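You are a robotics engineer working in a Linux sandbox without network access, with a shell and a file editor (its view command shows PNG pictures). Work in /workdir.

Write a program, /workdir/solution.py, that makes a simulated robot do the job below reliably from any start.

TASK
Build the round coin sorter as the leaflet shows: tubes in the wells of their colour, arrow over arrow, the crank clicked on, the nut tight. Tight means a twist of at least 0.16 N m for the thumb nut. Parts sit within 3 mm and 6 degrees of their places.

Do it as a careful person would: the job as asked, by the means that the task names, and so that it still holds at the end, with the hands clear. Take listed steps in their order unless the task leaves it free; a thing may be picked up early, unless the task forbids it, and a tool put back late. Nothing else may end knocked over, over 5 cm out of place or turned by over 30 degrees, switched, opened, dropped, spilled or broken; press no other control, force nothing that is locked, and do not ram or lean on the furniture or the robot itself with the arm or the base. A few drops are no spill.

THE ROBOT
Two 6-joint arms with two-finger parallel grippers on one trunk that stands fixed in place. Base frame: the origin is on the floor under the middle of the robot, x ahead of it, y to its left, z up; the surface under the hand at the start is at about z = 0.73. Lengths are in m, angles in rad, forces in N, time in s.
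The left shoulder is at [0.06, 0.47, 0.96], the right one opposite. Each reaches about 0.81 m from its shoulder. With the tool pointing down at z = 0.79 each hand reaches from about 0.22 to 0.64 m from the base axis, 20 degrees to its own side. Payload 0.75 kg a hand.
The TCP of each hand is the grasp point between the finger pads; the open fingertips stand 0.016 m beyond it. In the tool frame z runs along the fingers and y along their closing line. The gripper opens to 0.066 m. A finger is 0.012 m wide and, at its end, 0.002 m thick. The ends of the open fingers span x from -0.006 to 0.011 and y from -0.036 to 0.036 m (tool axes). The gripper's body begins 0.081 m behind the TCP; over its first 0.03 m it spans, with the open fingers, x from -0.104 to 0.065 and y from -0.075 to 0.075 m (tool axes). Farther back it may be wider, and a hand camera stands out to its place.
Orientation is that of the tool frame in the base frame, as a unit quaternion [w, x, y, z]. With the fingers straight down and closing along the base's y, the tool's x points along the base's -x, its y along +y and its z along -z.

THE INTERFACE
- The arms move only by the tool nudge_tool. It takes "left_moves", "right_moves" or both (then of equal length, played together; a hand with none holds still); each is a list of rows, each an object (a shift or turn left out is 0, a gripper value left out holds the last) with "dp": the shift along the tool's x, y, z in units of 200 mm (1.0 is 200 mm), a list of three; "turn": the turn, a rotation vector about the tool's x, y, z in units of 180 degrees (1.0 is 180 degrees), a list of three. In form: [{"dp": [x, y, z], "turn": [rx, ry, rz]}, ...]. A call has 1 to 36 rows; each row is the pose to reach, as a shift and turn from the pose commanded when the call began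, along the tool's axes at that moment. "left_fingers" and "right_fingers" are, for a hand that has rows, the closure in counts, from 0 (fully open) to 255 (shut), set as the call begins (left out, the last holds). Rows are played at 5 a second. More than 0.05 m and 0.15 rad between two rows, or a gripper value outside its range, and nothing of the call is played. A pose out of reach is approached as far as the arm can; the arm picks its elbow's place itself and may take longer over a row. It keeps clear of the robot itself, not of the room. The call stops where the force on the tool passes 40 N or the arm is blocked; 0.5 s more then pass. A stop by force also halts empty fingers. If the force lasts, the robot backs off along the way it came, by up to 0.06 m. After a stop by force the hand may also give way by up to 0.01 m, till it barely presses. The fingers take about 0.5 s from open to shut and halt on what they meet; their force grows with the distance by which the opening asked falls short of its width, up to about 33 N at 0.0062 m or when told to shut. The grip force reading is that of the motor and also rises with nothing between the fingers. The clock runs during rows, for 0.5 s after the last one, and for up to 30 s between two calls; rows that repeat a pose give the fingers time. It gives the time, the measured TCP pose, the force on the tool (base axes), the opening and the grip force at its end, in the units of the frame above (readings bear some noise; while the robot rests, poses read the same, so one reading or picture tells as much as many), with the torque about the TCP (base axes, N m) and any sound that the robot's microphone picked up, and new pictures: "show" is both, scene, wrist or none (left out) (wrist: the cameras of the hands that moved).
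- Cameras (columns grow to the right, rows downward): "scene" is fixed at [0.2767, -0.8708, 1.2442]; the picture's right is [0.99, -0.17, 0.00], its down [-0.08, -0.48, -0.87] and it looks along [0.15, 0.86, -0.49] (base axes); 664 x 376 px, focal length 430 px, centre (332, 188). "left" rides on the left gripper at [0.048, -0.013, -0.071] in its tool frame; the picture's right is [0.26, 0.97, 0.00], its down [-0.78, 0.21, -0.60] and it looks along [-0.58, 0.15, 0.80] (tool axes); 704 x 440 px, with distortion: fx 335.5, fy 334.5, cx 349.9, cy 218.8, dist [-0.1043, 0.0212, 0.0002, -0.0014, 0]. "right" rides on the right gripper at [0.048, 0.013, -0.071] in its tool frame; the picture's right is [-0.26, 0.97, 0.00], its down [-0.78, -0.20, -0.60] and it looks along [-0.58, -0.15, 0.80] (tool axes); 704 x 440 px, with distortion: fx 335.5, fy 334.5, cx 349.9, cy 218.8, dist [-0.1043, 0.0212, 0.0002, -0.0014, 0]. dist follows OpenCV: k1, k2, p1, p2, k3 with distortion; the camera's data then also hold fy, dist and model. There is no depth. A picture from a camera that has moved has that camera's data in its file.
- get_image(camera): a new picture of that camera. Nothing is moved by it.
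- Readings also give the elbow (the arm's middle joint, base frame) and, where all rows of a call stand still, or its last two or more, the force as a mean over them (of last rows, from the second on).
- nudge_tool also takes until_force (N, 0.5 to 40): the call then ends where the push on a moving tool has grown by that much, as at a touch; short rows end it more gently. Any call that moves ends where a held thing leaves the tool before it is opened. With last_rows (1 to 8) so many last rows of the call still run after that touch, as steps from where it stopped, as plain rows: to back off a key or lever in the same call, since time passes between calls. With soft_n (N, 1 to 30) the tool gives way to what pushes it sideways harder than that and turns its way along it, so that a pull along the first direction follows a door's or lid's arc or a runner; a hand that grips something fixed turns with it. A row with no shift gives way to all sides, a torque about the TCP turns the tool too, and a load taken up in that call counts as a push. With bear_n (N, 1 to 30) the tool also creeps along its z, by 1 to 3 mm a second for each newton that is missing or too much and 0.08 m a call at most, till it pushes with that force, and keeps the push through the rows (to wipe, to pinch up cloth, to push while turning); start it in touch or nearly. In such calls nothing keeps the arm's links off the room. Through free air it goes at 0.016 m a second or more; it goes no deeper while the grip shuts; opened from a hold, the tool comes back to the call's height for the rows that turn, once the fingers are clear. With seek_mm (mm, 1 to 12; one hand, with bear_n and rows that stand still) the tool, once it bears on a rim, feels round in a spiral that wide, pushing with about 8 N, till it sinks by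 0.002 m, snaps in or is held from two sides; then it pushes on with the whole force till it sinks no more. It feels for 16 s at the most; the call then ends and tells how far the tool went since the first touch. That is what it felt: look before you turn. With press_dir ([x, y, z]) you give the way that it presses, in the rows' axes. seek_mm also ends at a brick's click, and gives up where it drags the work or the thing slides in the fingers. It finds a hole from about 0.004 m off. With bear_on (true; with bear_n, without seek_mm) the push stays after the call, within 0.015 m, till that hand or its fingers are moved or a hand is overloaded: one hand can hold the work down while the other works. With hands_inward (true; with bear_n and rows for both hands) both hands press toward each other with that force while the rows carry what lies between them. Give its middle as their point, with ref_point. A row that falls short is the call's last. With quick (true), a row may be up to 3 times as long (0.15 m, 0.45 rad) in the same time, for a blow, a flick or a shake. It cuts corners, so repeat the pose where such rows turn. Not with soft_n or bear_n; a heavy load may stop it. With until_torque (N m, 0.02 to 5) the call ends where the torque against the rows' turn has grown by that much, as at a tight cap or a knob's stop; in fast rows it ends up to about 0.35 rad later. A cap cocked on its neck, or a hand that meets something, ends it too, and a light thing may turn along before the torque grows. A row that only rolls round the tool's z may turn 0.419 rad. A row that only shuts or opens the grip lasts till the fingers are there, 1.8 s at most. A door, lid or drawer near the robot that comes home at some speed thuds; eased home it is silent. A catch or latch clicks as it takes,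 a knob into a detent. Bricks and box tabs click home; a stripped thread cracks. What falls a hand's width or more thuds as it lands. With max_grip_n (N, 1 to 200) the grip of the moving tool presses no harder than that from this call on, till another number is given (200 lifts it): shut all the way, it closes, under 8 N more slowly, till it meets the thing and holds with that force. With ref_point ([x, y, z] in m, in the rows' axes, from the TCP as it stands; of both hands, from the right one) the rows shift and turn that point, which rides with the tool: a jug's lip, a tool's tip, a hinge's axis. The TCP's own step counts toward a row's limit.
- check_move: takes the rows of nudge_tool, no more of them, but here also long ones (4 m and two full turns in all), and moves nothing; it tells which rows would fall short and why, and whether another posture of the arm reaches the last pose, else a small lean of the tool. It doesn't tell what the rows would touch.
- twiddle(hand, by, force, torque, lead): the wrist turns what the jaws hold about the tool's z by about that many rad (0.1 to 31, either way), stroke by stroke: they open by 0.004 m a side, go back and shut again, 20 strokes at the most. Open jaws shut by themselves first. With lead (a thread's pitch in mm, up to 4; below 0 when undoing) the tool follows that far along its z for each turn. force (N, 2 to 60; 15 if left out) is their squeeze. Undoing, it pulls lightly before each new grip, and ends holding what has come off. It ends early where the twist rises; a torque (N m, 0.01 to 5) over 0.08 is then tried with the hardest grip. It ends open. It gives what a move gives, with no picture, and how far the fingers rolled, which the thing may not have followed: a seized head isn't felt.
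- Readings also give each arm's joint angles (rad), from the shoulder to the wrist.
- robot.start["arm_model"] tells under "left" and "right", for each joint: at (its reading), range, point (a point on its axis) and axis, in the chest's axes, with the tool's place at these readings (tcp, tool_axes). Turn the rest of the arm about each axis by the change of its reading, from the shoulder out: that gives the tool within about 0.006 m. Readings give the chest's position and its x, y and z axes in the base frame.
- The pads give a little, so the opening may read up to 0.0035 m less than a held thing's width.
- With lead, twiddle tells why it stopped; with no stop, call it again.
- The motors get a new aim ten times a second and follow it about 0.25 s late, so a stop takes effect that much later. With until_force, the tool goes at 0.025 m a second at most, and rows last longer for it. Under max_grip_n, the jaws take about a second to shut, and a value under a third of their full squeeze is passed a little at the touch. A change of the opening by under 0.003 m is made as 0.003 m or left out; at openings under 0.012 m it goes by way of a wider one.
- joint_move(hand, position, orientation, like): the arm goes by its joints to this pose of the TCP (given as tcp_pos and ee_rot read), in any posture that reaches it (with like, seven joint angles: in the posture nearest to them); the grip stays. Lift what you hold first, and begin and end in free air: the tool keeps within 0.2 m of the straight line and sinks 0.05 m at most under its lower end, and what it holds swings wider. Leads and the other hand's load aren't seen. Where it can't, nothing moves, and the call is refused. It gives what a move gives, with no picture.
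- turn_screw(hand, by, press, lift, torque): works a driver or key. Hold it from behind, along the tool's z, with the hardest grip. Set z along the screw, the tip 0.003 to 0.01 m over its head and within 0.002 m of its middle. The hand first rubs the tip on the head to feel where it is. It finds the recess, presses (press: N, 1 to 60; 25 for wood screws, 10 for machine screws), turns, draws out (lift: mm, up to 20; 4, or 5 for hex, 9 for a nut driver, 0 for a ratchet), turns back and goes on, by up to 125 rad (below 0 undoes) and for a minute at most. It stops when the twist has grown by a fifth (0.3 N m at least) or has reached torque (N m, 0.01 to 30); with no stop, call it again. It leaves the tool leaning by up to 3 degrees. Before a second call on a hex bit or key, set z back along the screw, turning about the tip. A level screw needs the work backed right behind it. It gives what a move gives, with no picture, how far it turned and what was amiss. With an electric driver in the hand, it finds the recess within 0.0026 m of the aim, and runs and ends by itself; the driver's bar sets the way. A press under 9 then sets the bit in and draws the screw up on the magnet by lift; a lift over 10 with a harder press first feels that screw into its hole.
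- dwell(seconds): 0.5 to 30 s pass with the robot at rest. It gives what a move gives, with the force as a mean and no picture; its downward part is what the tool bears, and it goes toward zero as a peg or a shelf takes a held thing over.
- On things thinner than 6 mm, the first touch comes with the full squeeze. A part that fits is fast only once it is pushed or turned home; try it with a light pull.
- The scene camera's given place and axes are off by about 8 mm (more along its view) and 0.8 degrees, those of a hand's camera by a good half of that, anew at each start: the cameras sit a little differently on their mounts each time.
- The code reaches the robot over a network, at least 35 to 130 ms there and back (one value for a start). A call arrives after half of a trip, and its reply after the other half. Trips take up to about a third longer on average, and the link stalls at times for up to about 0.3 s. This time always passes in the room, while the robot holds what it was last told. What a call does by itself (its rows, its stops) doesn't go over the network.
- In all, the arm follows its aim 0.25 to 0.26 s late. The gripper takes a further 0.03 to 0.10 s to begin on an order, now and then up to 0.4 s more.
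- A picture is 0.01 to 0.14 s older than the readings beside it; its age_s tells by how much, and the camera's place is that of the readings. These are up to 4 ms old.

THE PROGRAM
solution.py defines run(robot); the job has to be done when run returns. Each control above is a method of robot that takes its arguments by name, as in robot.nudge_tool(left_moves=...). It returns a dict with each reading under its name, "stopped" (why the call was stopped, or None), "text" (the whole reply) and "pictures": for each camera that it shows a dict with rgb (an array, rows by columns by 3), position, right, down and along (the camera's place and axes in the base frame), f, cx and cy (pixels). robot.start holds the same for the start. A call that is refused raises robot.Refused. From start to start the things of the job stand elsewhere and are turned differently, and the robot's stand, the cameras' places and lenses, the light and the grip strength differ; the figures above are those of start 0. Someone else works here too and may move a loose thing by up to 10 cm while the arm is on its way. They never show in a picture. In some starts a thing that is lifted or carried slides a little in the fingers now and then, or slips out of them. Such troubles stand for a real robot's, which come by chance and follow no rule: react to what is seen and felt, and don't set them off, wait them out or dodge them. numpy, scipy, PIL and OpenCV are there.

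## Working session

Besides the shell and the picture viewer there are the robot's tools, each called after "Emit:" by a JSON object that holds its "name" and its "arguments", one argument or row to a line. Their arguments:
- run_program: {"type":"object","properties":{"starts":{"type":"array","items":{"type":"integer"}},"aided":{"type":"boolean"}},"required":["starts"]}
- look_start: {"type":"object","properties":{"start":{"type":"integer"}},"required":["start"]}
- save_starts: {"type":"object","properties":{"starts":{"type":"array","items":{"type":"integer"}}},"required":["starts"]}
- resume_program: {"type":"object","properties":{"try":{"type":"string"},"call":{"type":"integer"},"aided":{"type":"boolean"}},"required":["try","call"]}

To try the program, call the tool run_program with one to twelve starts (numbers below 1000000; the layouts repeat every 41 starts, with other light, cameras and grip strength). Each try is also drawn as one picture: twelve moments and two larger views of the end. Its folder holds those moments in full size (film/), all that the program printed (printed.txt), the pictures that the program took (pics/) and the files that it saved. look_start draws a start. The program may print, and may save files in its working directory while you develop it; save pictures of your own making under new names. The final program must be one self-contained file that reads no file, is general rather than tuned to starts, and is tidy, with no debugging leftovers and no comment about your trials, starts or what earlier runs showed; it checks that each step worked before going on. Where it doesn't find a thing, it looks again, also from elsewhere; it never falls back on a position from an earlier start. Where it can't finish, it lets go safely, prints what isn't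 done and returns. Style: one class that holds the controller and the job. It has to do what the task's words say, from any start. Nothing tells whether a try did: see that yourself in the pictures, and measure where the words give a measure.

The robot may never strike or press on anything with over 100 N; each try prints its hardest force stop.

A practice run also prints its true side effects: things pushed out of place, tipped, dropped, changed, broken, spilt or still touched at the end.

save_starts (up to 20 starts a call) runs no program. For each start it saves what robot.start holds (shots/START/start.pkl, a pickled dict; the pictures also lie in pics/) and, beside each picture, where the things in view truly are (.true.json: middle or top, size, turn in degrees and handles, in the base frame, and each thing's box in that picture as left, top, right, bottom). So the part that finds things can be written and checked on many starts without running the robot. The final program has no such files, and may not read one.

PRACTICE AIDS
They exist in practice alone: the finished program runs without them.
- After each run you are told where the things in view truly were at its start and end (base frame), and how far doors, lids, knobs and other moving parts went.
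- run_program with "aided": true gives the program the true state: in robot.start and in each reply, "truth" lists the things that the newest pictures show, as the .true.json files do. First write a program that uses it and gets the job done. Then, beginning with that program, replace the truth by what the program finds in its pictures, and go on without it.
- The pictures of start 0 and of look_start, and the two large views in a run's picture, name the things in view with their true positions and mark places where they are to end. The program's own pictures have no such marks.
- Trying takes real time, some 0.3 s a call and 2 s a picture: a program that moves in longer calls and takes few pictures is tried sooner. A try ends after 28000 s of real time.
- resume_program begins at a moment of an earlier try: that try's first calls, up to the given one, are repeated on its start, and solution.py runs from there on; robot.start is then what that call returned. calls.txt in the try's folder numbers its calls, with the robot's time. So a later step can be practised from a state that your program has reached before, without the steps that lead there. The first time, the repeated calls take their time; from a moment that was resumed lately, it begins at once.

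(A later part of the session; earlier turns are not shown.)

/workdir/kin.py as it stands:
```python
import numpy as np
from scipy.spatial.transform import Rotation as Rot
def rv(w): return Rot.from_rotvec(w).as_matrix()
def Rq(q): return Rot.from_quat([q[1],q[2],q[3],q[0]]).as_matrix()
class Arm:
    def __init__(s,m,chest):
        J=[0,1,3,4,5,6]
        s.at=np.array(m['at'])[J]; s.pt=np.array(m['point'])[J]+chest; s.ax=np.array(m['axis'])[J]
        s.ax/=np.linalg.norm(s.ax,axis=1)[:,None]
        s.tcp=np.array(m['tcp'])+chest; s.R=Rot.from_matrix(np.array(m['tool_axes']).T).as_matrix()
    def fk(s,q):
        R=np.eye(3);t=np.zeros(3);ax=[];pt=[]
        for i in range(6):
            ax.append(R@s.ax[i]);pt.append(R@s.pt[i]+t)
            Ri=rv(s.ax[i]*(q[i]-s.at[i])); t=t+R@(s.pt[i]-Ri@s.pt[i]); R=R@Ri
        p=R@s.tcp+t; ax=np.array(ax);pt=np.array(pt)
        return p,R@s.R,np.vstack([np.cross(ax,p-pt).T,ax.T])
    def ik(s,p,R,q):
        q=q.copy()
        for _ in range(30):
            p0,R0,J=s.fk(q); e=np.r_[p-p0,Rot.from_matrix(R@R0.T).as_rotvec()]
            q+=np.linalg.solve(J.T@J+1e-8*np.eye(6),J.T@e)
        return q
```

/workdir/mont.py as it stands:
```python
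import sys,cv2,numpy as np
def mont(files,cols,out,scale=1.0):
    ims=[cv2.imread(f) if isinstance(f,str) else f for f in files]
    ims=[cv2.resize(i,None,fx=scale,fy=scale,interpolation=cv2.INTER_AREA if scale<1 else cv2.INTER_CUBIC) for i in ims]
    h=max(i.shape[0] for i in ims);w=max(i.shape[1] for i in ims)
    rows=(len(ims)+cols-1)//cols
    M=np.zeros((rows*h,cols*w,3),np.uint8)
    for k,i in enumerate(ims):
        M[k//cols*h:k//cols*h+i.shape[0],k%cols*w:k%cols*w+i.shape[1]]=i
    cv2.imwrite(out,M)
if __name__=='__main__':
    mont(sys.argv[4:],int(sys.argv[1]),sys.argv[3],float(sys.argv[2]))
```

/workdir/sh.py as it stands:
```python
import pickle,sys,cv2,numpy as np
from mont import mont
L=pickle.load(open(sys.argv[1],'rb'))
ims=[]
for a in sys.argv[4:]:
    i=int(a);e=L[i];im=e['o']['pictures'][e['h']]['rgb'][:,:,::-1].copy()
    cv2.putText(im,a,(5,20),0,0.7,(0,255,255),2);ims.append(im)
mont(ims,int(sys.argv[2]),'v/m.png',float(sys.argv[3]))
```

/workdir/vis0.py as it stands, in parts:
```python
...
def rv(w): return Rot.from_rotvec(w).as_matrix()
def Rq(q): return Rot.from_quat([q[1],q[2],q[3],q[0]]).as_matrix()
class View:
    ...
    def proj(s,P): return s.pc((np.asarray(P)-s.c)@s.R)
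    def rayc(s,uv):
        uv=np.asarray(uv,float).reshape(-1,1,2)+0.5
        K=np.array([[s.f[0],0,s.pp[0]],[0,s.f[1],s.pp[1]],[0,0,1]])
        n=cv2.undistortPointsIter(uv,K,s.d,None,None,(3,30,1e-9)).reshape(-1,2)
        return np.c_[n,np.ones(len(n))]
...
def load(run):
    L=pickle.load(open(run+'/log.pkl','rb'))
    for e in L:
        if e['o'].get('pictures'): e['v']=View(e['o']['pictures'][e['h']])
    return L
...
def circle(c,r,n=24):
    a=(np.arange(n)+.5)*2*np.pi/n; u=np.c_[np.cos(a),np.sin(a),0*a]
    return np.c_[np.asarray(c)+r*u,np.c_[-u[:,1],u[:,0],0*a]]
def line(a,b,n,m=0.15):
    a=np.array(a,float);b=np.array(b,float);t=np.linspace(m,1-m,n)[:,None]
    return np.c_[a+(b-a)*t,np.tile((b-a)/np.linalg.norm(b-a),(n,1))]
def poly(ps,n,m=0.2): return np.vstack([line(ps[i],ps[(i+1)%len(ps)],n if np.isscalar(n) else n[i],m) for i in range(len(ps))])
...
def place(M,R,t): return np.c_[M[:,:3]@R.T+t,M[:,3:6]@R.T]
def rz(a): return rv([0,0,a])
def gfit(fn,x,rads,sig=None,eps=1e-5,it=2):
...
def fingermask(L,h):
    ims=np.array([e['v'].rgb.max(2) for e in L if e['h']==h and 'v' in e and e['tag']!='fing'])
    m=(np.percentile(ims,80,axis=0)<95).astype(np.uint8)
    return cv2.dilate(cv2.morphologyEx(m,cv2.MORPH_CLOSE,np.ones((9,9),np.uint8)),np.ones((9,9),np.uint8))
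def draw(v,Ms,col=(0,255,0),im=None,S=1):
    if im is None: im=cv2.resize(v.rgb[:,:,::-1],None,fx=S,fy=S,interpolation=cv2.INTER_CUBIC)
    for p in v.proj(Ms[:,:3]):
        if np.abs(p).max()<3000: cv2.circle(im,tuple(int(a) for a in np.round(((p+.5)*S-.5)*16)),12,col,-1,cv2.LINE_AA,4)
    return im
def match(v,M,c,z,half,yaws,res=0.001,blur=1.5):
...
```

View /workdir/v/m.png

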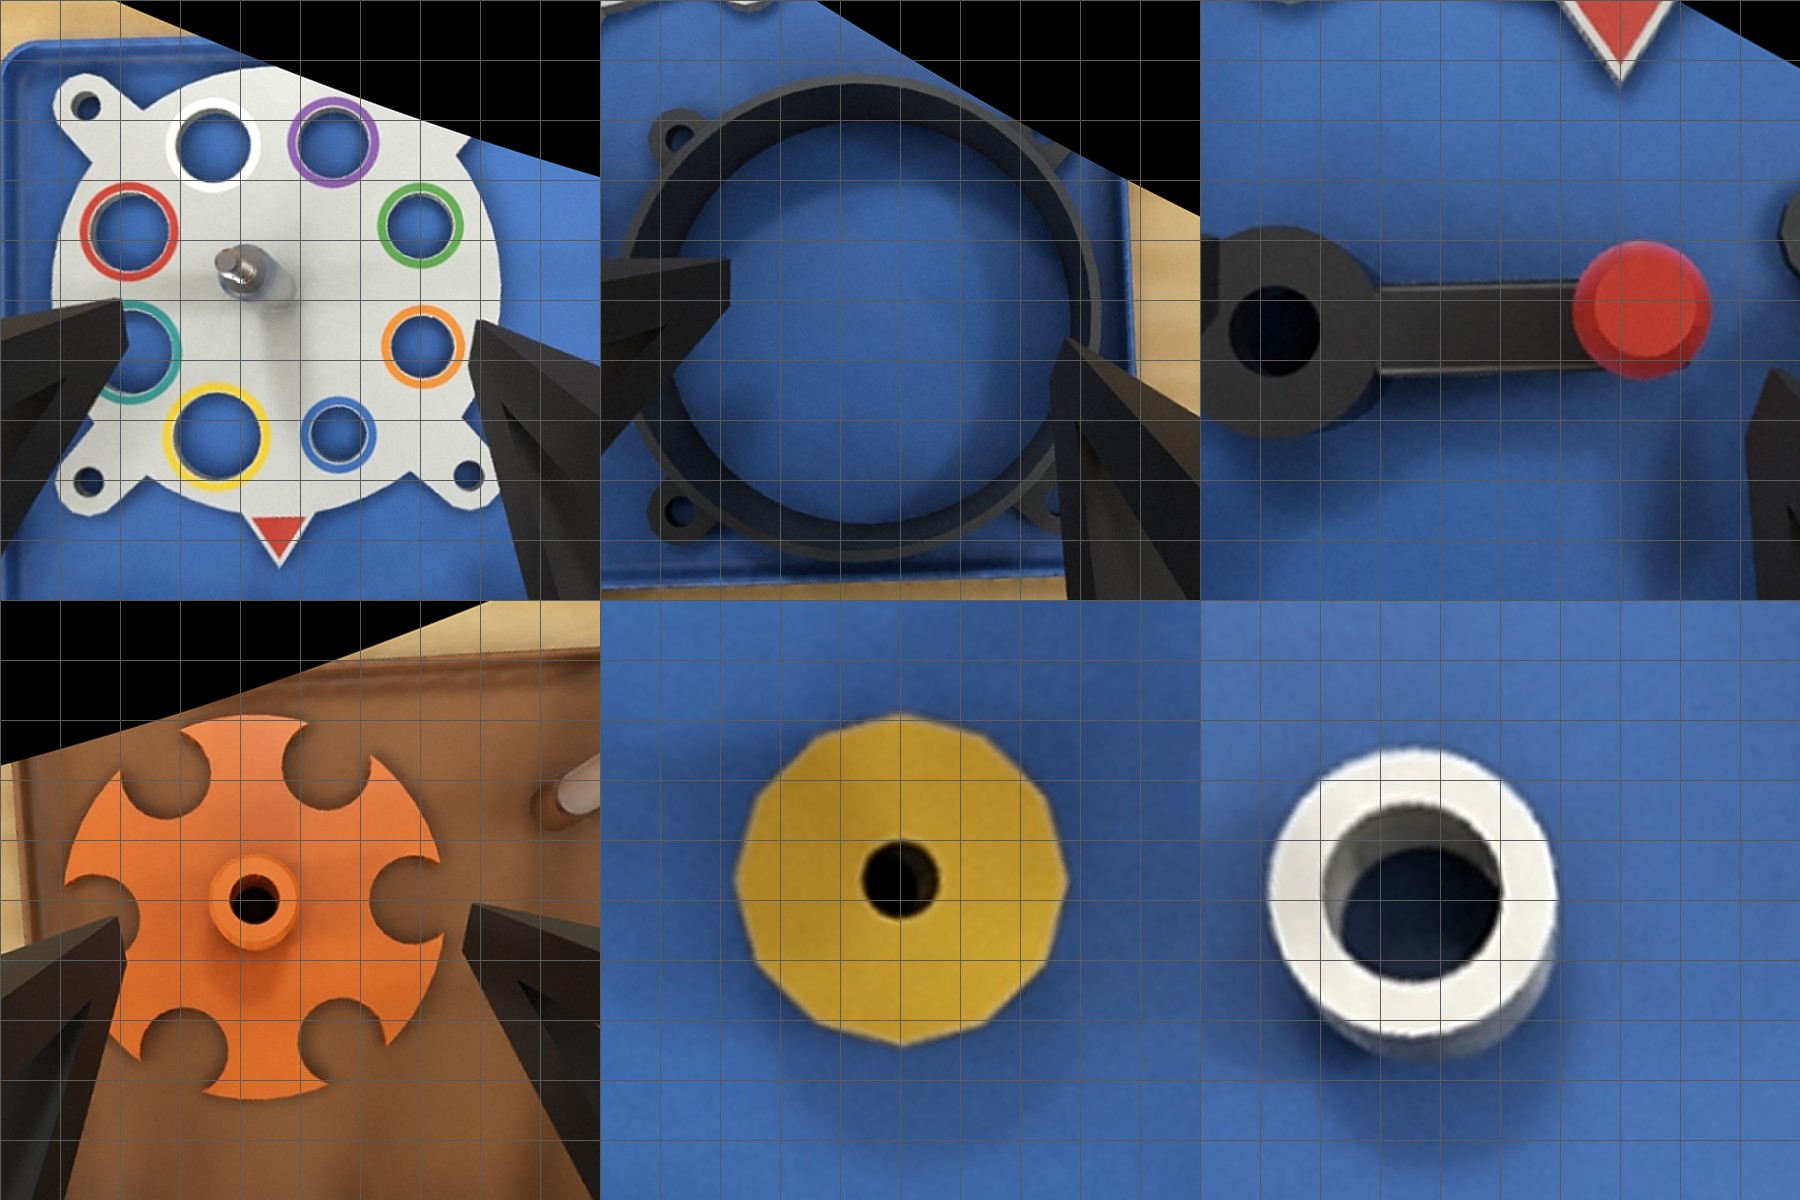

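```bash
cd /workdir; cat > ba2.py <<'E'
from vis0 import *
from kin import Arm
from mont import mont
import copy,sys
from scipy.optimize import least_squares
np.set_printoptions(suppress=True,linewidth=200,precision=2)
L=load('runs/004_start0');S=pickle.load(open('shots/0/start.pkl','rb'))
A={h:Arm(S['arm_model'][h],np.array(S['chest position'])) for h in('left','right')}
for h in('left','right'):
    m=fingermask(L,h);mp=[];mr=[]
    for e in L:
        if e['h']==h and 'v' in e:
            v=e['v'];v.mask=m;o=e['o'];v.h=h;v.p=np.array(o[h+'_tcp_pos']);v.Rt=Rq(o[h+'_ee_rot']);v.q=np.array(o[h+'_joint angles'])[[0,1,3,4,5,6]]
            mp.append(v.Rt.T@(v.c0-v.p));mr.append(v.Rt.T@v.R0)
    if __name__=='__main__':print(h,np.mean(mp,0)*1000,Rot.from_matrix(mr).mean().as_rotvec()*1000)
ang=np.radians([-22.5,22.5,67.5,112.5,157.5,202.5,247.5,292.5])
COIN=np.array([23.43,24.5,25.9,27.3,28.4,18,20.3,21.4])/1000
PH=0.088/2**.5
def base():
    M=[circle([.052*np.cos(a),.052*np.sin(a),0],r,32) for a,r in zip(ang,COIN/2+.00365)]
    M+=[circle([sx*PH,sy*PH,0],.0043,16) for sx in(-1,1) for sy in(-1,1)]
    for k,a in enumerate(ang):
        c=np.array([.078*np.cos(a),.078*np.sin(a),0])
        M.append(poly([c+[sx*.00455,sy*.00907,0] for sx,sy in[(1,1),(-1,1),(-1,-1),(1,-1)]],[3,6,3,6]))
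    M.append(poly([[-.09335,0,0],[-.0799,-.0083,0],[-.0799,.0083,0]],6))
    M+=[line([-.07,s*.09,0],[.07,s*.09,0],20) for s in(-1,1)]+[line([x,-.07,0],[x,.07,0],20) for x in(-.095,.09)]
    return np.vstack(M)
def arc(c,r,a0,a1,n):
    a=np.linspace(a0,a1,n); u=np.c_[np.cos(a),np.sin(a),0*a]
    return np.c_[np.asarray(c)+r*u,np.c_[-u[:,1],u[:,0],0*a]]
def sil(c,cy,n=8):
    x,y,r,z0,z1=cy; d=c[:2]-[x,y];D=np.hypot(*d)
    a=np.arctan2(d[1],d[0]);b=np.arccos(min(r/D,1))
    return np.vstack([line([x+r*np.cos(a+s*b),y+r*np.sin(a+s*b),z0],[x+r*np.cos(a+s*b),y+r*np.sin(a+s*b),z1],n,.1) for s in(-1,1)])
def hidden(P,c,cy,m=0.0003):
    x,y,r,z0,z1=cy;d=c-P;o=P[:,:2]-[x,y]
    a=(d[:,:2]**2).sum(1)+1e-12;b=(o*d[:,:2]).sum(1);q=b*b-a*((o*o).sum(1)-(r-m)**2);s=np.sqrt(np.maximum(q,0))
    t0=np.maximum((-b-s)/a,np.maximum((z0+m-P[:,2])/d[:,2],0));t1=np.minimum((-b+s)/a,(z1-m-P[:,2])/d[:,2])
    return (q>0)&(t1>t0)
pol=lambda r,a,z:[r*np.cos(a),r*np.sin(a),z]
D4=np.radians([45,135,225,315])
G={'plate':dict(t=4,R=74,hole=.6,ri=1.3,ro=3.6,eh=4.6,er=11,sr=6,sz=50,tr=3,tz=64,a0=87,a1=74,aw=8),
 'ring':dict(h=24,ro=72,ri=69,et=4,eh=4.6,er=11),
 'wheel':dict(t=3,R=66,nR=54,nr=15.5,hr=13,hz=24,tr=11,tz=26,hole=6.4,hole2=6.4),
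 'crank':dict(hr=16,hz=18,hole=6.5,aw=7,az=18,kx=52,kr=8,k0=18,k1=38,ktr=6,kz=41,al=59),
 'nut':dict(R=14,h=14,hole=3.3),'collar':dict(R=11,h=10,hole=6.5),
 'tube':dict(ro=3.2,ri=.8,h=75,b=2),'pillar':dict(r=7,z0=16,z1=78,pr=4,pz=89,tr=2.8,tz=92)}
def shape(n,g,k=0):
    g={a:b/1000 for a,b in g.items()};globals().update({'_'+a:b for a,b in g.items()});O=lambda z:[0,0,z]
    if n=='base': return base(),[]
    if n=='plate':
        M=[circle(pol(.052,a,_t),c/2+dr,20) for a,c in zip(ang,COIN) for dr in(_hole,_ro)]
        M+=[circle(pol(.088,a,_t),_eh,12) for a in D4]+[arc(pol(.088,a,_t),_er,a-1.5,a+1.5,9) for a in D4]
        M+=[arc(O(_t),_R,a+.25,a+1.32,12) for a in D4[[0,2,3]]]+[poly([[-_a0,0,_t],[-_a1,-_aw,_t],[-_a1,_aw,_t]],5)]
        M+=[circle(O(_t),_sr,16),circle(O(_sz),_sr,16),circle(O(_tz),_tr,10)]
        return np.vstack(M),[(0,0,_sr,_t,_sz),(0,0,_tr,_sz,_tz)]
    if n=='ring':
        M=[circle(O(_h),_ro,80),circle(O(_h),_ri,80)]+[circle(pol(.088,a,_et),_eh,12) for a in D4]+[arc(pol(.088,a,_et),_er,a-1.5,a+1.5,9) for a in D4]
        return np.vstack(M),[(0,0,_ro,0,_h)]
    if n=='wheel':
        a6=np.radians(np.arange(30,390,60))
        M=[arc(pol(_nR,a,_t),_nr,a+1.1,a+2*np.pi-1.1,20) for a in a6]+[arc(O(_t),_R,a+.26,a+.79,10) for a in a6]
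        M+=[circle(O(_t),_hr),circle(O(_hz),_hr),circle(O(_tz),_tr),circle(O(_tz),_hole)]
        return np.vstack(M),[(0,0,_hr,_t,_hz)]
    if n=='crank':
        M=[circle(O(_hz),_hr,32),circle(O(_hz),_hole),circle(O(0),_hr,32),circle([0,-_kx,_k1],_kr),circle([0,-_kx,_k0],_kr),circle([0,-_kx,_kz],_ktr)]+[line([s*_aw,-.018,_az],[s*_aw,-.045,_az],10) for s in(-1,1)]+[line([-_aw,-_al,_az],[_aw,-_al,_az],5)]
        return np.vstack(M),[(0,0,_hr,0,_hz),(0,-_kx,_kr,_k0,_k1)]
    if n=='nut':
        return np.vstack([poly([pol(_R,a,z) for a in np.radians(np.arange(0,360,30))],3) for z in(0,_h)]+[circle(O(_h),_hole,16)]),[(0,0,_R*.97,0,_h)]
    if n=='collar': return np.vstack([circle(O(_h),_R),circle(O(0),_R),circle(O(_h),_hole)]),[(0,0,_R,0,_h)]
    if n=='tube':
        r=COIN[k]/2; return np.vstack([circle(O(_h),r+_ro),circle(O(_h),r+_ri),circle(O(_b),r+_ro)]),[(0,0,r+_ro,_b,_h)]
    if n=='pillar': return np.vstack([circle(O(_z1),_r,16),circle(O(_z0),_r,16),circle(O(_pz),_pr,12),circle(O(_tz),_tr,12)]),[(0,0,_r,_z0,_z1),(0,0,_pr,_z1,_pz)]
Z=.734
OBJ=[('base',0,[.4765,-.06,.752]),('plate',0,[.516,-.288,Z]),('ring',0,[.334,-.39,Z]),('crank',0,[.379,-.232,Z]),('nut',0,[.513,-.428,Z]),('collar',0,[.299,-.248,Z]),('wheel',0,[.54,.307,Z])]
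OBJ+=[('tube',k,[x,y,Z]) for k,(x,y) in enumerate([(.32,.212),(.4,.344),(.32,.278),(.32,.146),(.4,.212),(.4,.278),(.32,.344),(.4,.146)])]
OBJ+=[('pillar',0,[x,y,Z]) for x in(.505,.57) for y in(.14,.2)]
def contour(v,n,g,k,R,t,keep=None):
    M,cy=shape(n,g,k);c=R.T@(v.c-t)
    M=np.vstack([M]+[sil(c,y) for y in cy])
    if keep is None:
        keep=np.ones(len(M),bool)
        for y in cy: keep&=~hidden(M[:,:3],c,y)
        keep&=((M[:,:3]@R.T+t-v.c)@v.R[:,2])>.03
        return place(M[keep],R,t),keep
    return place(M[keep],R,t)
def lever(v):
    p,R,J=A[v.h].fk(v.q); return np.r_[0,J[2,1],J[2,2],J[2,3],J[2,4],0]
def posed(v,z):
    if not hasattr(v,'f0'): v.f0=A[v.h].fk(v.q);v.lv=lever(v)
    p0,R0,_=v.f0;p1,R1,_=A[v.h].fk(v.q+z[:6]+v.lv*np.r_[0,z[12:16],0]);Dr=R1@R0.T;w=copy.copy(v)
    w.R=Dr@v.Rt@rv(z[9:12])@v.Rt.T@v.R0; w.c=Dr@(v.c0-v.p+v.Rt@z[6:9])+v.p+p1-p0+z[16:19]; return w
SIG=np.r_[[.05]*6,[.005]*3,[.01]*3,[.03]*4,[.003]*3]
def calib(D,z0=None,pr=False):
    def res(z,pr=False):
        r=[]
        for v,Rt,ct,P,sg in D:
            w=posed(v,z);a=np.r_[(w.R@Rt.T@(P-ct)+w.c-P)*1000,Rot.from_matrix(w.R@Rt.T).as_rotvec(degrees=True)];r.append(a/sg)
            if pr: print(v.i,a)
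        return np.r_[np.ravel(r),z/SIG]
    z=least_squares(res,np.zeros(19),loss='soft_l1',f_scale=2).x
    if pr: res(z,True)
    print(np.degrees(z[:6]),z[6:9]*1000,np.degrees(z[9:12]),z[12:16]*1000,z[16:]*1000)
    return z
def pose(v,x,B):
    w=copy.copy(v); D=rv(x[3:6]); w.R=D@v.R; w.c=D@(v.c-B)+B+x[:3]; return w
for i,e in enumerate(L):
    if 'v' in e: e['v'].i=i
if __name__=='__main__':
    ids,x=pickle.load(open('ba1.pkl','rb'));B=np.array([.474,-.06,.752]);D={'left':[],'right':[]}
    sg=np.r_[.2,.2,.2,.05,.05,.05]
    for k,i in enumerate(ids):
        w=pose(L[i]['v'],x[35+6*k:41+6*k],B);D[w.h].append((L[i]['v'],w.R,w.c+[.0025,0,0],B,sg))
    Zc={h:calib(D[h]) for h in D}
    # plate, wheel, tubes as further anchors
    for tag,h,obs in [('plate','right',[1]),('ring','right',[2]),('wheel','left',[6]),('tubes','left',list(range(7,15)))]:
        n=OBJ[obs[0]][0];vs=[posed(e['v'],Zc[h]) for e in L if e['tag']==tag];P=np.mean([OBJ[j][2] for j in obs],0);X=[]
        for v in vs:
            zt={'plate':.004,'ring':.024,'wheel':.003,'tubes':.075}[tag]
            M=np.vstack([place(shape(n,G[n],OBJ[j][1])[0],np.eye(3),np.array(OBJ[j][2])-P) for j in obs]);M=M[abs(M[:,2]-zt)<1e-4]
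            s,a,b,yaw=match(v,M,P,P[2]+zt,.16,np.radians([0] if tag=='ring' else[-2,-1,0,1,2]))
            x0=np.r_[rz(-yaw)@(P-[a,b,P[2]]),0,0,-yaw];w=pose(v,x0,P)
            kp=[contour(w,n,G[n],OBJ[j][1],np.eye(3),np.array(OBJ[j][2]))[1] for j in obs]
            f=lambda w,g,kp:(w,np.vstack([contour(w,n,g,OBJ[j][1],np.eye(3),np.array(OBJ[j][2]),k) for j,k in zip(obs,kp)]))
            x,r,sd=gfit(lambda x:[f(pose(v,x,P),G[n],kp)],x0,[8,6,4,3,2],[.003]*3+[.01]*3);X.append((x,kp))
        ks=list(G[n]);m=len(ks)
        fn=lambda x:[f(pose(v,x[m+6*k:m+6+6*k],P),dict(zip(ks,x[:m]*1000)),X[k][1]) for k,v in enumerate(vs)]
        x,r,sd=gfit(fn,np.r_[[G[n][k]/1000 for k in ks],np.ravel([a[0] for a in X])],[5,4,3,2,2,2],np.r_[[1e-6 if (n,k) in[('plate','t'),('ring','h'),('wheel','t'),('tube','h')] else .003 for k in ks],([.003]*3+[.01]*3)*len(vs)])
        print(n,{k:round(float(a*1000),2) for k,a in zip(ks,x)},np.median(abs(r)));G[n]=dict(zip(ks,x[:m]*1000))
        for w,M in fn(x): D[h].append((L[w.i]['v'],w.R,w.c,P,sg*2))
        Zc[h]=calib(D[h])
    for h in D: Zc[h]=calib(D[h],pr=True)
    pickle.dump((Zc,G),open('ba2.pkl','wb'))
E
time python3 ba2.py
```

```text
left [ 47.91 -13.21 -70.48] [-543.78 -417.21 1263.94]
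right [ 48.16  12.7  -71.18] [-449.19 -582.63 1758.31]
[ 1.87  1.23 -0.55 -5.04 -0.52  4.7 ] [-0.28  0.89 -2.28] [-0.14 -0.04 -0.15] [15.59 10.49 -0.53 -0.72] [-0.47 -1.02  0.23]
[-0.7  -0.34  0.25  2.22  1.53  1.95] [-0.22 -1.91 -1.18] [-0.06  0.19  0.06] [-6.53  8.51  1.67 -4.25] [ 4.35 -1.89 -1.13]
plate {'t': 4.0, 'R': 73.95, 'hole': -0.02, 'ri': 1.3, 'ro': 3.48, 'eh': 4.91, 'er': 10.8, 'sr': 6.94, 'sz': 48.76, 'tr': 3.06, 'tz': 62.99, 'a0': 87.99, 'a1': 74.48, 'aw': 9.03} 0.12461561671090193
[-0.54 -0.4   0.26  2.23  1.62  2.06] [-0.16 -1.9  -1.74] [-0.08  0.16  0.08] [-7.56 11.03 15.77 -0.67] [ 5.54 -2.87 -2.2 ]
ring {'h': 24.0, 'ro': 71.99, 'ri': 68.9, 'et': 4.01, 'eh': 5.0, 'er': 10.79} 0.08347245413627223
[-0.55 -0.19  0.07  2.23  1.58  2.05] [-0.13 -1.86 -1.86] [-0.08  0.16  0.08] [-3.83  3.08 13.77  4.77] [ 5.44 -3.   -1.73]
wheel {'t': 3.0, 'R': 65.75, 'nR': 54.8, 'nr': 15.26, 'hr': 13.92, 'hz': 23.92, 'tr': 12.44, 'tz': 26.11, 'hole': 7.41, 'hole2': 6.4} 0.08095850086491102
[ 1.53 -0.11 -1.13 -5.18 -0.2   4.35] [-1.38  1.96 -4.34] [ 0.07 -0.   -0.18] [-23.49  -5.82   7.26  14.44] [-4.64 -3.3  -3.52]
tube {'ro': 3.0, 'ri': 0.11, 'h': 75.0, 'b': 3.4} 0.07876437887496843
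[ 1.64 -0.02 -0.69 -5.23 -0.32  4.49] [-1.22  1.81 -3.  ] [ 0.12  0.03 -0.19] [-10.2   -7.01  -1.98  12.36] [-3.15 -3.36 -3.07]
56 [-0.14  0.12  0.16  0.01  0.05  0.03]
57 [-0.03 -0.05 -0.02  0.01  0.07 -0.  ]
58 [ 0.23  0.08  0.67 -0.09  0.03  0.03]
51 [-0.52 -0.31 -0.49  0.13  0.07 -0.01]
52 [-0.56 -0.01 -0.43  0.01  0.03 -0.01]
53 [-0.12  0.29 -0.61 -0.06  0.08 -0.03]
54 [-0.05 -0.15 -0.68 -0.06  0.02 -0.09]
55 [-0.63  0.66 -0.78 -0.02  0.12 -0.04]
41 [ 0.34 -0.06  0.11  0.01  0.   -0.06]
42 [ 0.37 -0.11  0.63  0.01 -0.   -0.06]
43 [ 0.29 -0.3   0.22 -0.05 -0.01 -0.09]
44 [ 0.43 -0.37  0.09 -0.15 -0.05 -0.02]
45 [ 0.21 -0.1  -0.26 -0.11  0.05 -0.06]
46 [-0.05  0.03 -0.15 -0.03  0.02 -0.12]
[ 1.64 -0.02 -0.69 -5.23 -0.32  4.49] [-1.22  1.81 -3.  ] [ 0.12  0.03 -0.19] [-10.2   -7.01  -1.98  12.36] [-3.15 -3.36 -3.07]
1 [0.   0.22 0.02 0.04 0.01 0.06]
2 [-0.08  0.12 -0.04  0.01  0.    0.05]
3 [ 0.15  0.   -0.16  0.01  0.    0.03]
4 [-0.01  0.25 -0.02  0.05  0.03  0.08]
5 [ 0.06  0.07 -0.   -0.03  0.01  0.01]
6 [ 0.01  0.1   0.02 -0.    0.01  0.01]
7 [ 0.12 -0.17 -0.01  0.    0.01  0.03]
8 [ 0.03 -0.01  0.11  0.    0.03  0.03]
9 [-0.02  0.21 -0.09  0.04  0.    0.07]
10 [-0.13 -0.04 -0.14 -0.01  0.05  0.08]
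11 [-0.11  0.08  0.06  0.02  0.04 -0.  ]
12 [ 0.01 -0.01  0.07  0.01  0.05  0.  ]
13 [ 0.13 -0.53  0.04 -0.11 -0.05 -0.14]
14 [ 0.3  -0.56 -0.02 -0.13 -0.08 -0.19]
15 [ 0.07 -0.48  0.33 -0.1  -0.02 -0.17]
16 [ 0.14 -0.63  0.19 -0.04 -0.06 -0.16]
17 [ 0.06 -0.48  0.07 -0.08 -0.07 -0.14]
18 [-0.2  -0.96 -0.11 -0.1   0.   -0.16]
19 [-0.01 -0.37  0.27 -0.07 -0.04 -0.14]
23 [-0.38  0.04  0.01 -0.1  -0.   -0.12]
24 [-0.07 -0.23 -0.04 -0.11 -0.07 -0.1 ]
25 [-0.29  0.03 -0.   -0.12 -0.02 -0.12]
26 [ 0.07  0.51 -0.06  0.01 -0.09 -0.12]
[-0.55 -0.19  0.07  2.23  1.58  2.05] [-0.13 -1.86 -1.86] [-0.08  0.16  0.08] [-3.83  3.08 13.77  4.77] [ 5.44 -3.   -1.73]
real	0m16.623s
user	0m18.202s
sys	0m0.436s
```

```bash
cd /workdir; cat > ba3.py <<'E'
from ba2 import *
Zc,G2=pickle.load(open('ba2.pkl','rb'))
G['crank'].update(hr=17,hole=7.4,hz=18,az=14,aw=7.5,kx=52,al=59)
G['collar'].update(R=12,hole=7.4);G['pillar'].update(z0=17,z1=77,pr=4.3)
ims=[]
for n,ids,obs in [('crank',[27,28,29,30,31,32],[3]),('nut',[20,21,22,14,17,19],[4]),('collar',[32,33,27,25],[5]),('pillar',[47,48,49,50,54],[15,16,17,18])]:
    vs=[posed(L[i]['v'],Zc[L[i]['h']]) for i in ids];ks=list(G[n]);m=len(ks)
    x=np.r_[[G[n][k]/1000 for k in ks],np.zeros(2+3*len(vs))]
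    for rads in([10,8,6],[5,4,3],[2,2]):
        gg=lambda x:dict(zip(ks,x[:m]*1000));T=lambda x,j,k:np.array(OBJ[j][2])+np.r_[x[m:m+2],0]+x[m+2+3*k:m+5+3*k]
        kp=[[contour(v,n,gg(x),0,np.eye(3),T(x,j,k))[1] for j in obs] for k,v in enumerate(vs)]
        fn=lambda x:[(v,np.vstack([contour(v,n,gg(x),0,np.eye(3),T(x,j,k),q) for j,q in zip(obs,kp[k])])) for k,v in enumerate(vs)]
        x,r,sd=gfit(fn,x,rads,np.r_[[.001]*m,.003,.003,[.0002,.0002,.00005]*len(vs)])
    print(n,{k:round(float(a*1000),2) for k,a in zip(ks,x)},x[m:m+2]*1000,np.median(abs(r)))
    for (v,M) in [fn(x)[k] for k in {'crank':(1,3,4),'nut':(2,),'collar':(0,),'pillar':(1,2,4)}[n]]:
        im=draw(v,M,S=3);c=v.proj(M[:,:3]);c=((c.max(0)+c.min(0))/2*3).astype(int);c=np.clip(c,[240,280],[2112-240,1320-280])
        ims.append(im[c[1]-280:c[1]+280,c[0]-240:c[0]+240])
mont(ims,4,'v/m.png')
E
python3 ba3.py
```

```text
crank {'hr': 17.95, 'hz': 15.97, 'hole': 7.65, 'aw': 7.78, 'az': 14.5, 'kx': 58.49, 'kr': 8.26, 'k0': 16.76, 'k1': 39.27, 'ktr': 8.13, 'kz': 41.3, 'al': 61.82} [0.09 4.37] 0.17955992957545852
nut {'R': 14.5, 'h': 11.29, 'hole': 3.28} [ 1.85 -2.18] 0.11697312787856005
collar {'R': 12.03, 'h': 10.0, 'hole': 7.53} [0.01 0.65] 0.07343546850225532
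pillar {'r': 7.04, 'z0': 13.34, 'z1': 77.35, 'pr': 4.01, 'pz': 88.3, 'tr': 2.43, 'tz': 91.31} [-0.33  0.06] 0.1302198139467407
```

View /workdir/v/m.png

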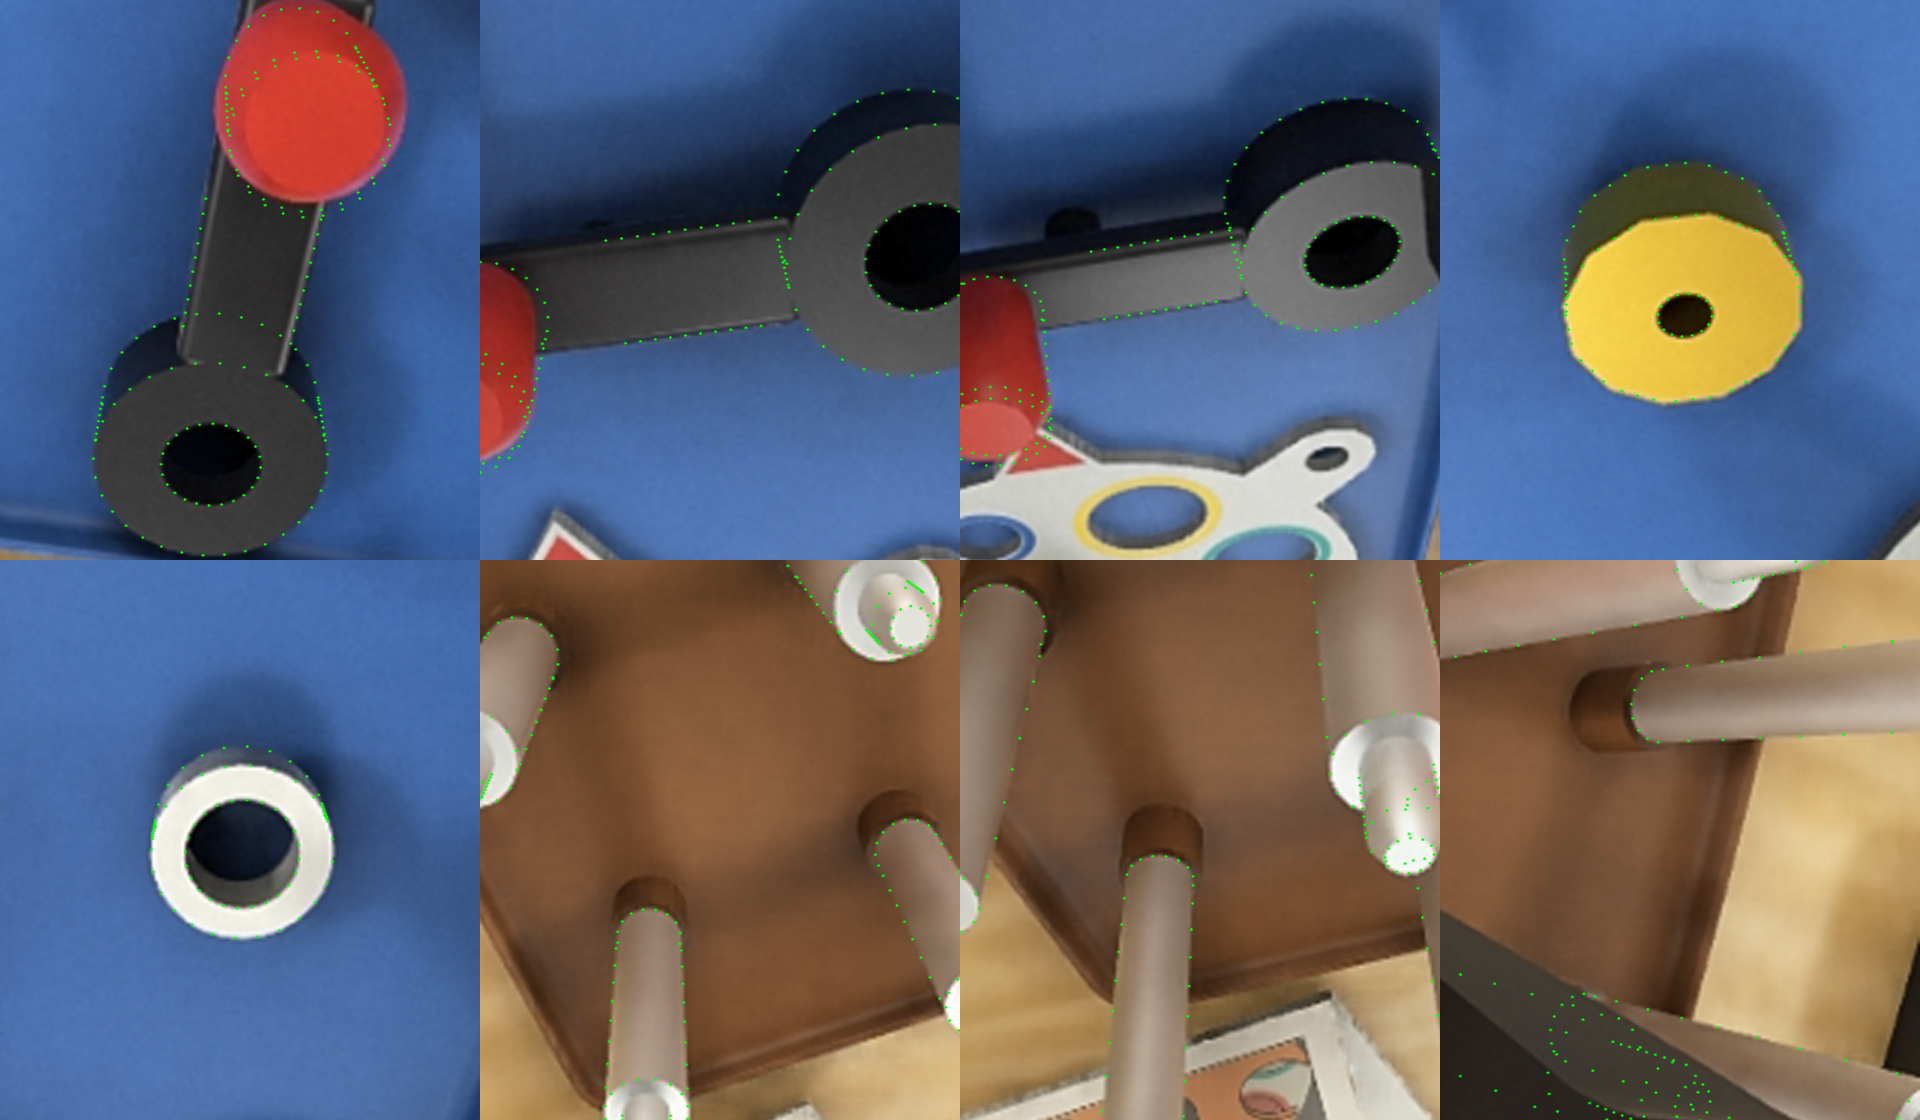

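```bash
cd /workdir; sed -i "s/G\['crank'\].update(.*/G['crank'].update(hr=18,hole=7.6,hz=16,az=15,aw=7.8,kx=60,al=68,kr=9,k0=16,k1=36,ktr=6.5,kz=40);G['nut'].update(R=14,h=14);OBJ[3][2][1]=-.228;OBJ[4][2][:2]=[.513,-.4285]/; s/for rads in(\[10,8,6\]/for rads in([6,6]/" ba3.py; python3 ba3.py; cp v/m.png v/m2.png; python3 sh.py runs/004_start0/log.pkl 3 0.9 34 36 38 59 61 63; python3 -c "
import pickle
L=pickle.load(open('runs/004_start0/log.pkl','rb'))
for i in list(range(34,40))+list(range(59,65)): o=L[i]['o'];h=L[i]['h'];print(i,o[h+'_opening'],o[h+'_grasp_force'])
print(L[20]['o']['truth'])"|cut -c1-600
```

```text
crank {'hr': 17.94, 'hz': 15.99, 'hole': 7.64, 'aw': 7.66, 'az': 14.4, 'kx': 60.09, 'kr': 10.01, 'k0': 18.01, 'k1': 35.67, 'ktr': 7.03, 'kz': 40.83, 'al': 69.26} [0.06 0.36] 0.1370619480229974
nut {'R': 14.16, 'h': 14.67, 'hole': 3.21} [ 0.92 -0.33] 0.09226261756383887
collar {'R': 12.03, 'h': 10.0, 'hole': 7.53} [0.01 0.65] 0.07344143430147901
pillar {'r': 7.04, 'z0': 13.34, 'z1': 77.35, 'pr': 4.01, 'pz': 88.3, 'tr': 2.43, 'tz': 91.31} [-0.33  0.06] 0.1294296013624482
34 0.0659 0.1
35 0.0451 0.0
36 0.0252 0.2
37 0.01 0.1
38 0.0 24.9
39 0.0659 0.0
59 0.0659 0.0
60 0.0451 0.0
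61 0.0252 0.0
62 0.01 0.1
63 0.0 25.8
64 0.0659 0.0
[{'name': 'round coin sorter base', 'centre': [0.474, -0.06, 0.741], 'size': [0.18, 0.185, 0.022], 'yaw': -90.0, 'tilt': 0, 'foot_top_z': [0.73, 0.752]}, {'name': 'five pence tube', 'centre': [0.4, 0.278, 0.771], 'size': [0.024, 0.024, 0.075], 'yaw': -90.0, 'tilt': 0, 'foot_top_z': [0.734, 0.809]}, {'name': 'one penny tube', 'centre': [0.32, 0.344, 0.771], 'size': [0.027, 0.027, 0.075], 'yaw': -90.0, 'tilt': 0, 'foot_top_z': [0.734, 0.809]}, {'name': 'twenty pence tube', 'centre': [0.4, 0.146, 0.771], 'size': [0.028, 0.028, 0.075], 'yaw': -90.0, 'tilt': 0, 'foot_top_z': [0.734, 0.809]}, {'name
```

View /workdir/v/m.png

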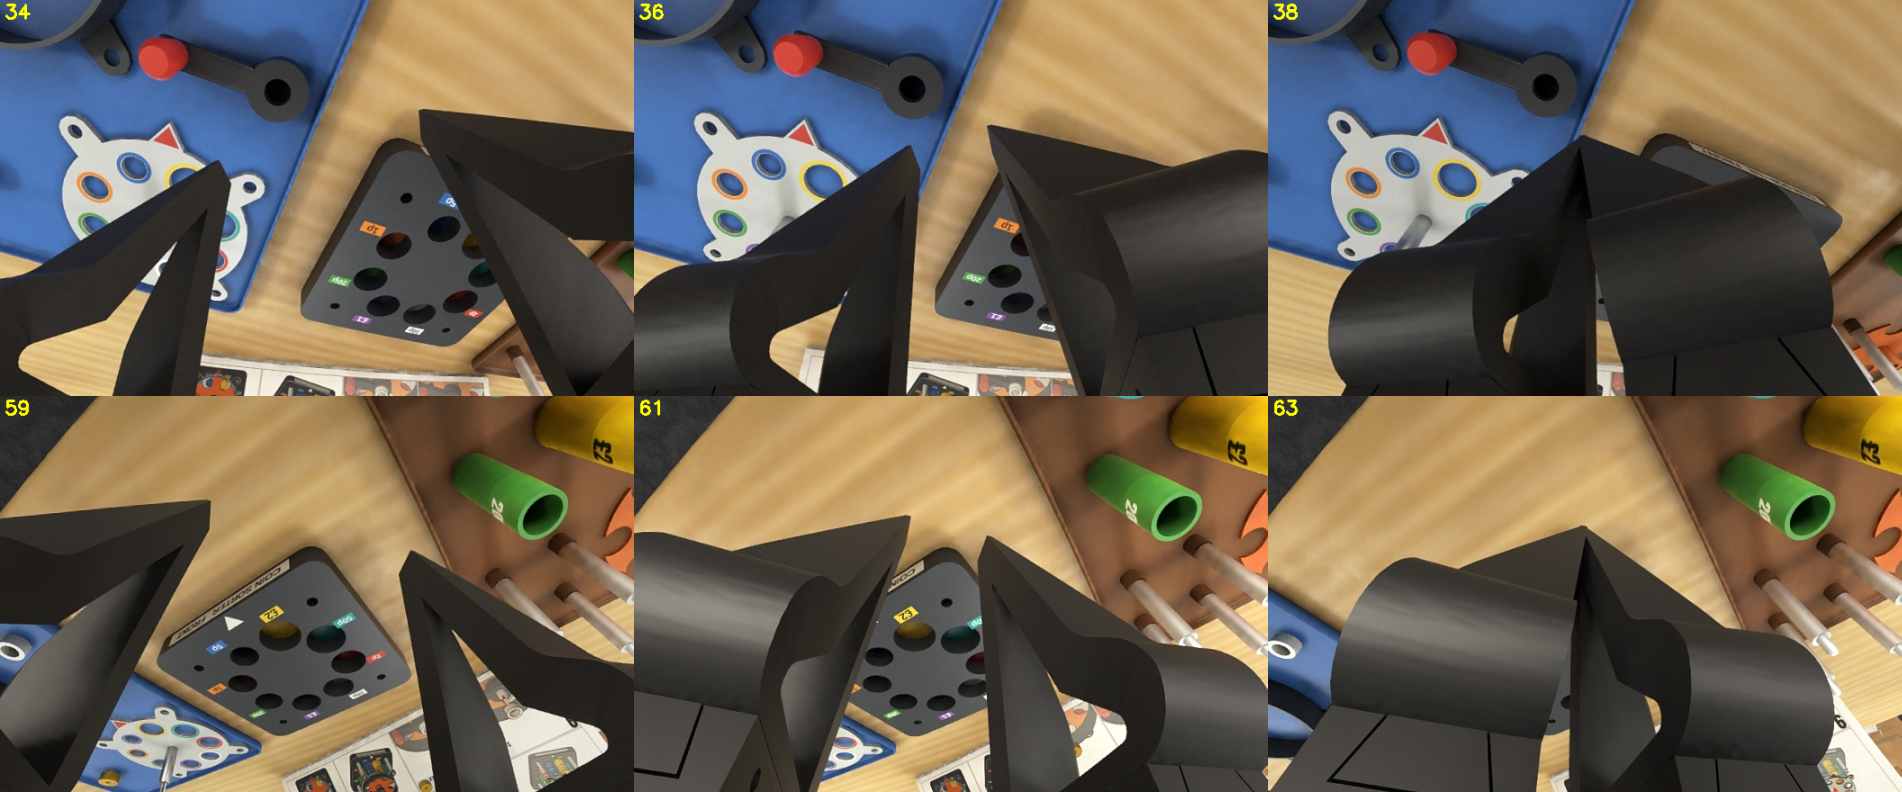

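```bash
cd /workdir; cat > fing.py <<'E'
from ba2 import *
Zc,G2=pickle.load(open('ba2.pkl','rb'))
def tv(i,dz=np.zeros(3)):
    v=L[i]['v'];z=Zc[v.h];w=copy.copy(v);w.R=rv(z[9:12])@v.Rt.T@v.R0;w.c=v.Rt.T@(v.c0-v.p)+z[6:9]+dz
    w.mask=v.mask*0;w.half=L[i]['o'][v.h+'_opening']/2;return w
def tri(obs):
    f=lambda P:np.concatenate([tv(i).proj(P*[1,s,1]+[0,s*tv(i).half,0])-np.array(uv)/.9 for i,s,uv in obs])
    r=least_squares(f,[0,0,.0]);return r.x*1000,np.abs(r.fun).max()
if __name__=='__main__':
  print('T1',tri([(34,1,(420,110)),(34,-1,(219,161)),(36,1,(355,126)),(36,-1,(276,146))]))
  print('T1L',tri([(59,-1,(210,105)),(59,1,(411,155)),(61,-1,(276,120)),(61,1,(354,141))]))
  print('T2',tri([(34,1,(421,142)),(34,-1,(231,184)),(36,-1,(285,171))]))
  print('T2L',tri([(59,-1,(210,132)),(59,1,(399,179)),(61,1,(345,167))]))
  def onplane(i,s,uv,y=0):
    w=tv(i);r=(w.rayc(np.array(uv)/.9)@w.R.T)[0];return (w.c+r*(s*(w.half+y)-w.c[1])/r[1])*1000
  print('far inner',onplane(34,1,(572,395)),onplane(34,-1,(195,395)),onplane(34,1,(490,262)))
  print('near inner',onplane(34,-1,(170,395)),onplane(34,-1,(40,272)))
  print('bulge inner',[onplane(36,-1,p) for p in[(186,255),(120,262),(97,300),(100,350),(122,395)]])
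  print('bulge inner A',[onplane(38,1,p) for p in[(323,218),(330,290),(352,360)]])
  print('bulge outer',tri([(38,1,(492,178)),(63,-1,(143,162)),(36,1,(612,151))]),tri([(38,1,(565,327)),(63,-1,(63,310)),(38,-1,(78,385))]))
  names='x1 x2 z th ox oy ix nx'.split()
  def M(g,w):
    x1,x2,z,th,ox,oy,ix,nx=g;out=[]
    for s in(-1,1):
        P=lambda x,y,z:[x,s*(y+w.half),z]
        out+=[line(P(x1,th,z),P(ox,oy,-.02),14,.05),line(P(x2,0,z),P(ix,0,-.04),14,.05)]
        if w.half>.02: out+=[line(P(x1,0,z),P(x2,0,z),5)]
    return np.vstack(out)
  ids=[34,35,36,59,60,61,20,21,22,32,33,51,52,47,48,49]
  fn=lambda x:[(w,M(x[:8],w)) for i in ids for w in [tv(i,x[8:11] if L[i]['h']=='left' else x[11:14])]]
  x=np.r_[np.array([5,-4,16,1,13,14,-16,0])/1000,np.zeros(6)]
  x,r,sd=gfit(fn,x,[20,15,10,8,5,3,2],[.005]*8+[.0005,.0005,.001]*2)
  print(dict(zip(names,np.round(x*1000,2).tolist())),x[8:]*1000,np.median(abs(r)))
  F=fn(x);mont([draw(*F[k]) for k in(0,2,3,5)],2,'v/m.png',.8)
E
python3 fing.py
```

```text
T1 (array([ 7.27,  0.95, 16.94]), np.float64(1.4233506434172511))
T1L (array([ 6.71,  1.38, 19.54]), np.float64(3.4539191428388563))
T2 (array([-2.73,  0.5 , 15.95]), np.float64(1.1663536085412147))
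T2L (array([-2.62,  0.66, 17.83]), np.float64(2.4324387526864655))
far inner [ -1.91  32.95 -60.07] [-15.01 -32.95 -48.83] [ -4.01  32.95 -34.75]
near inner [ -6.82 -32.95 -51.71] [ 27.93 -32.95 -48.89]
bulge inner [array([ 24.67, -12.6 , -47.27]), array([ 32.3 , -12.6 , -55.06]), array([ 32.23, -12.6 , -59.29]), array([ 29.49, -12.6 , -62.33]), array([ 25.22, -12.6 , -64.29])]
bulge inner A [array([ -2.55,   0.  , -12.91]), array([ -7.07,   0.  , -32.37]), array([-31.87,   0.  , -37.23])]
bulge outer (array([ 28.27,  24.11, -48.56]), np.float64(3.6258207281708223)) (array([ 17.82,  27.41, -59.53]), np.float64(6.274239391520439))
{'x1': 8.34, 'x2': -1.44, 'z': 15.08, 'th': 2.38, 'ox': 15.37, 'oy': 17.78, 'ix': -12.73, 'nx': 0.0} [-0.14  0.99 -0.29  0.03 -0.35  0.27] 0.4384974202594868
```

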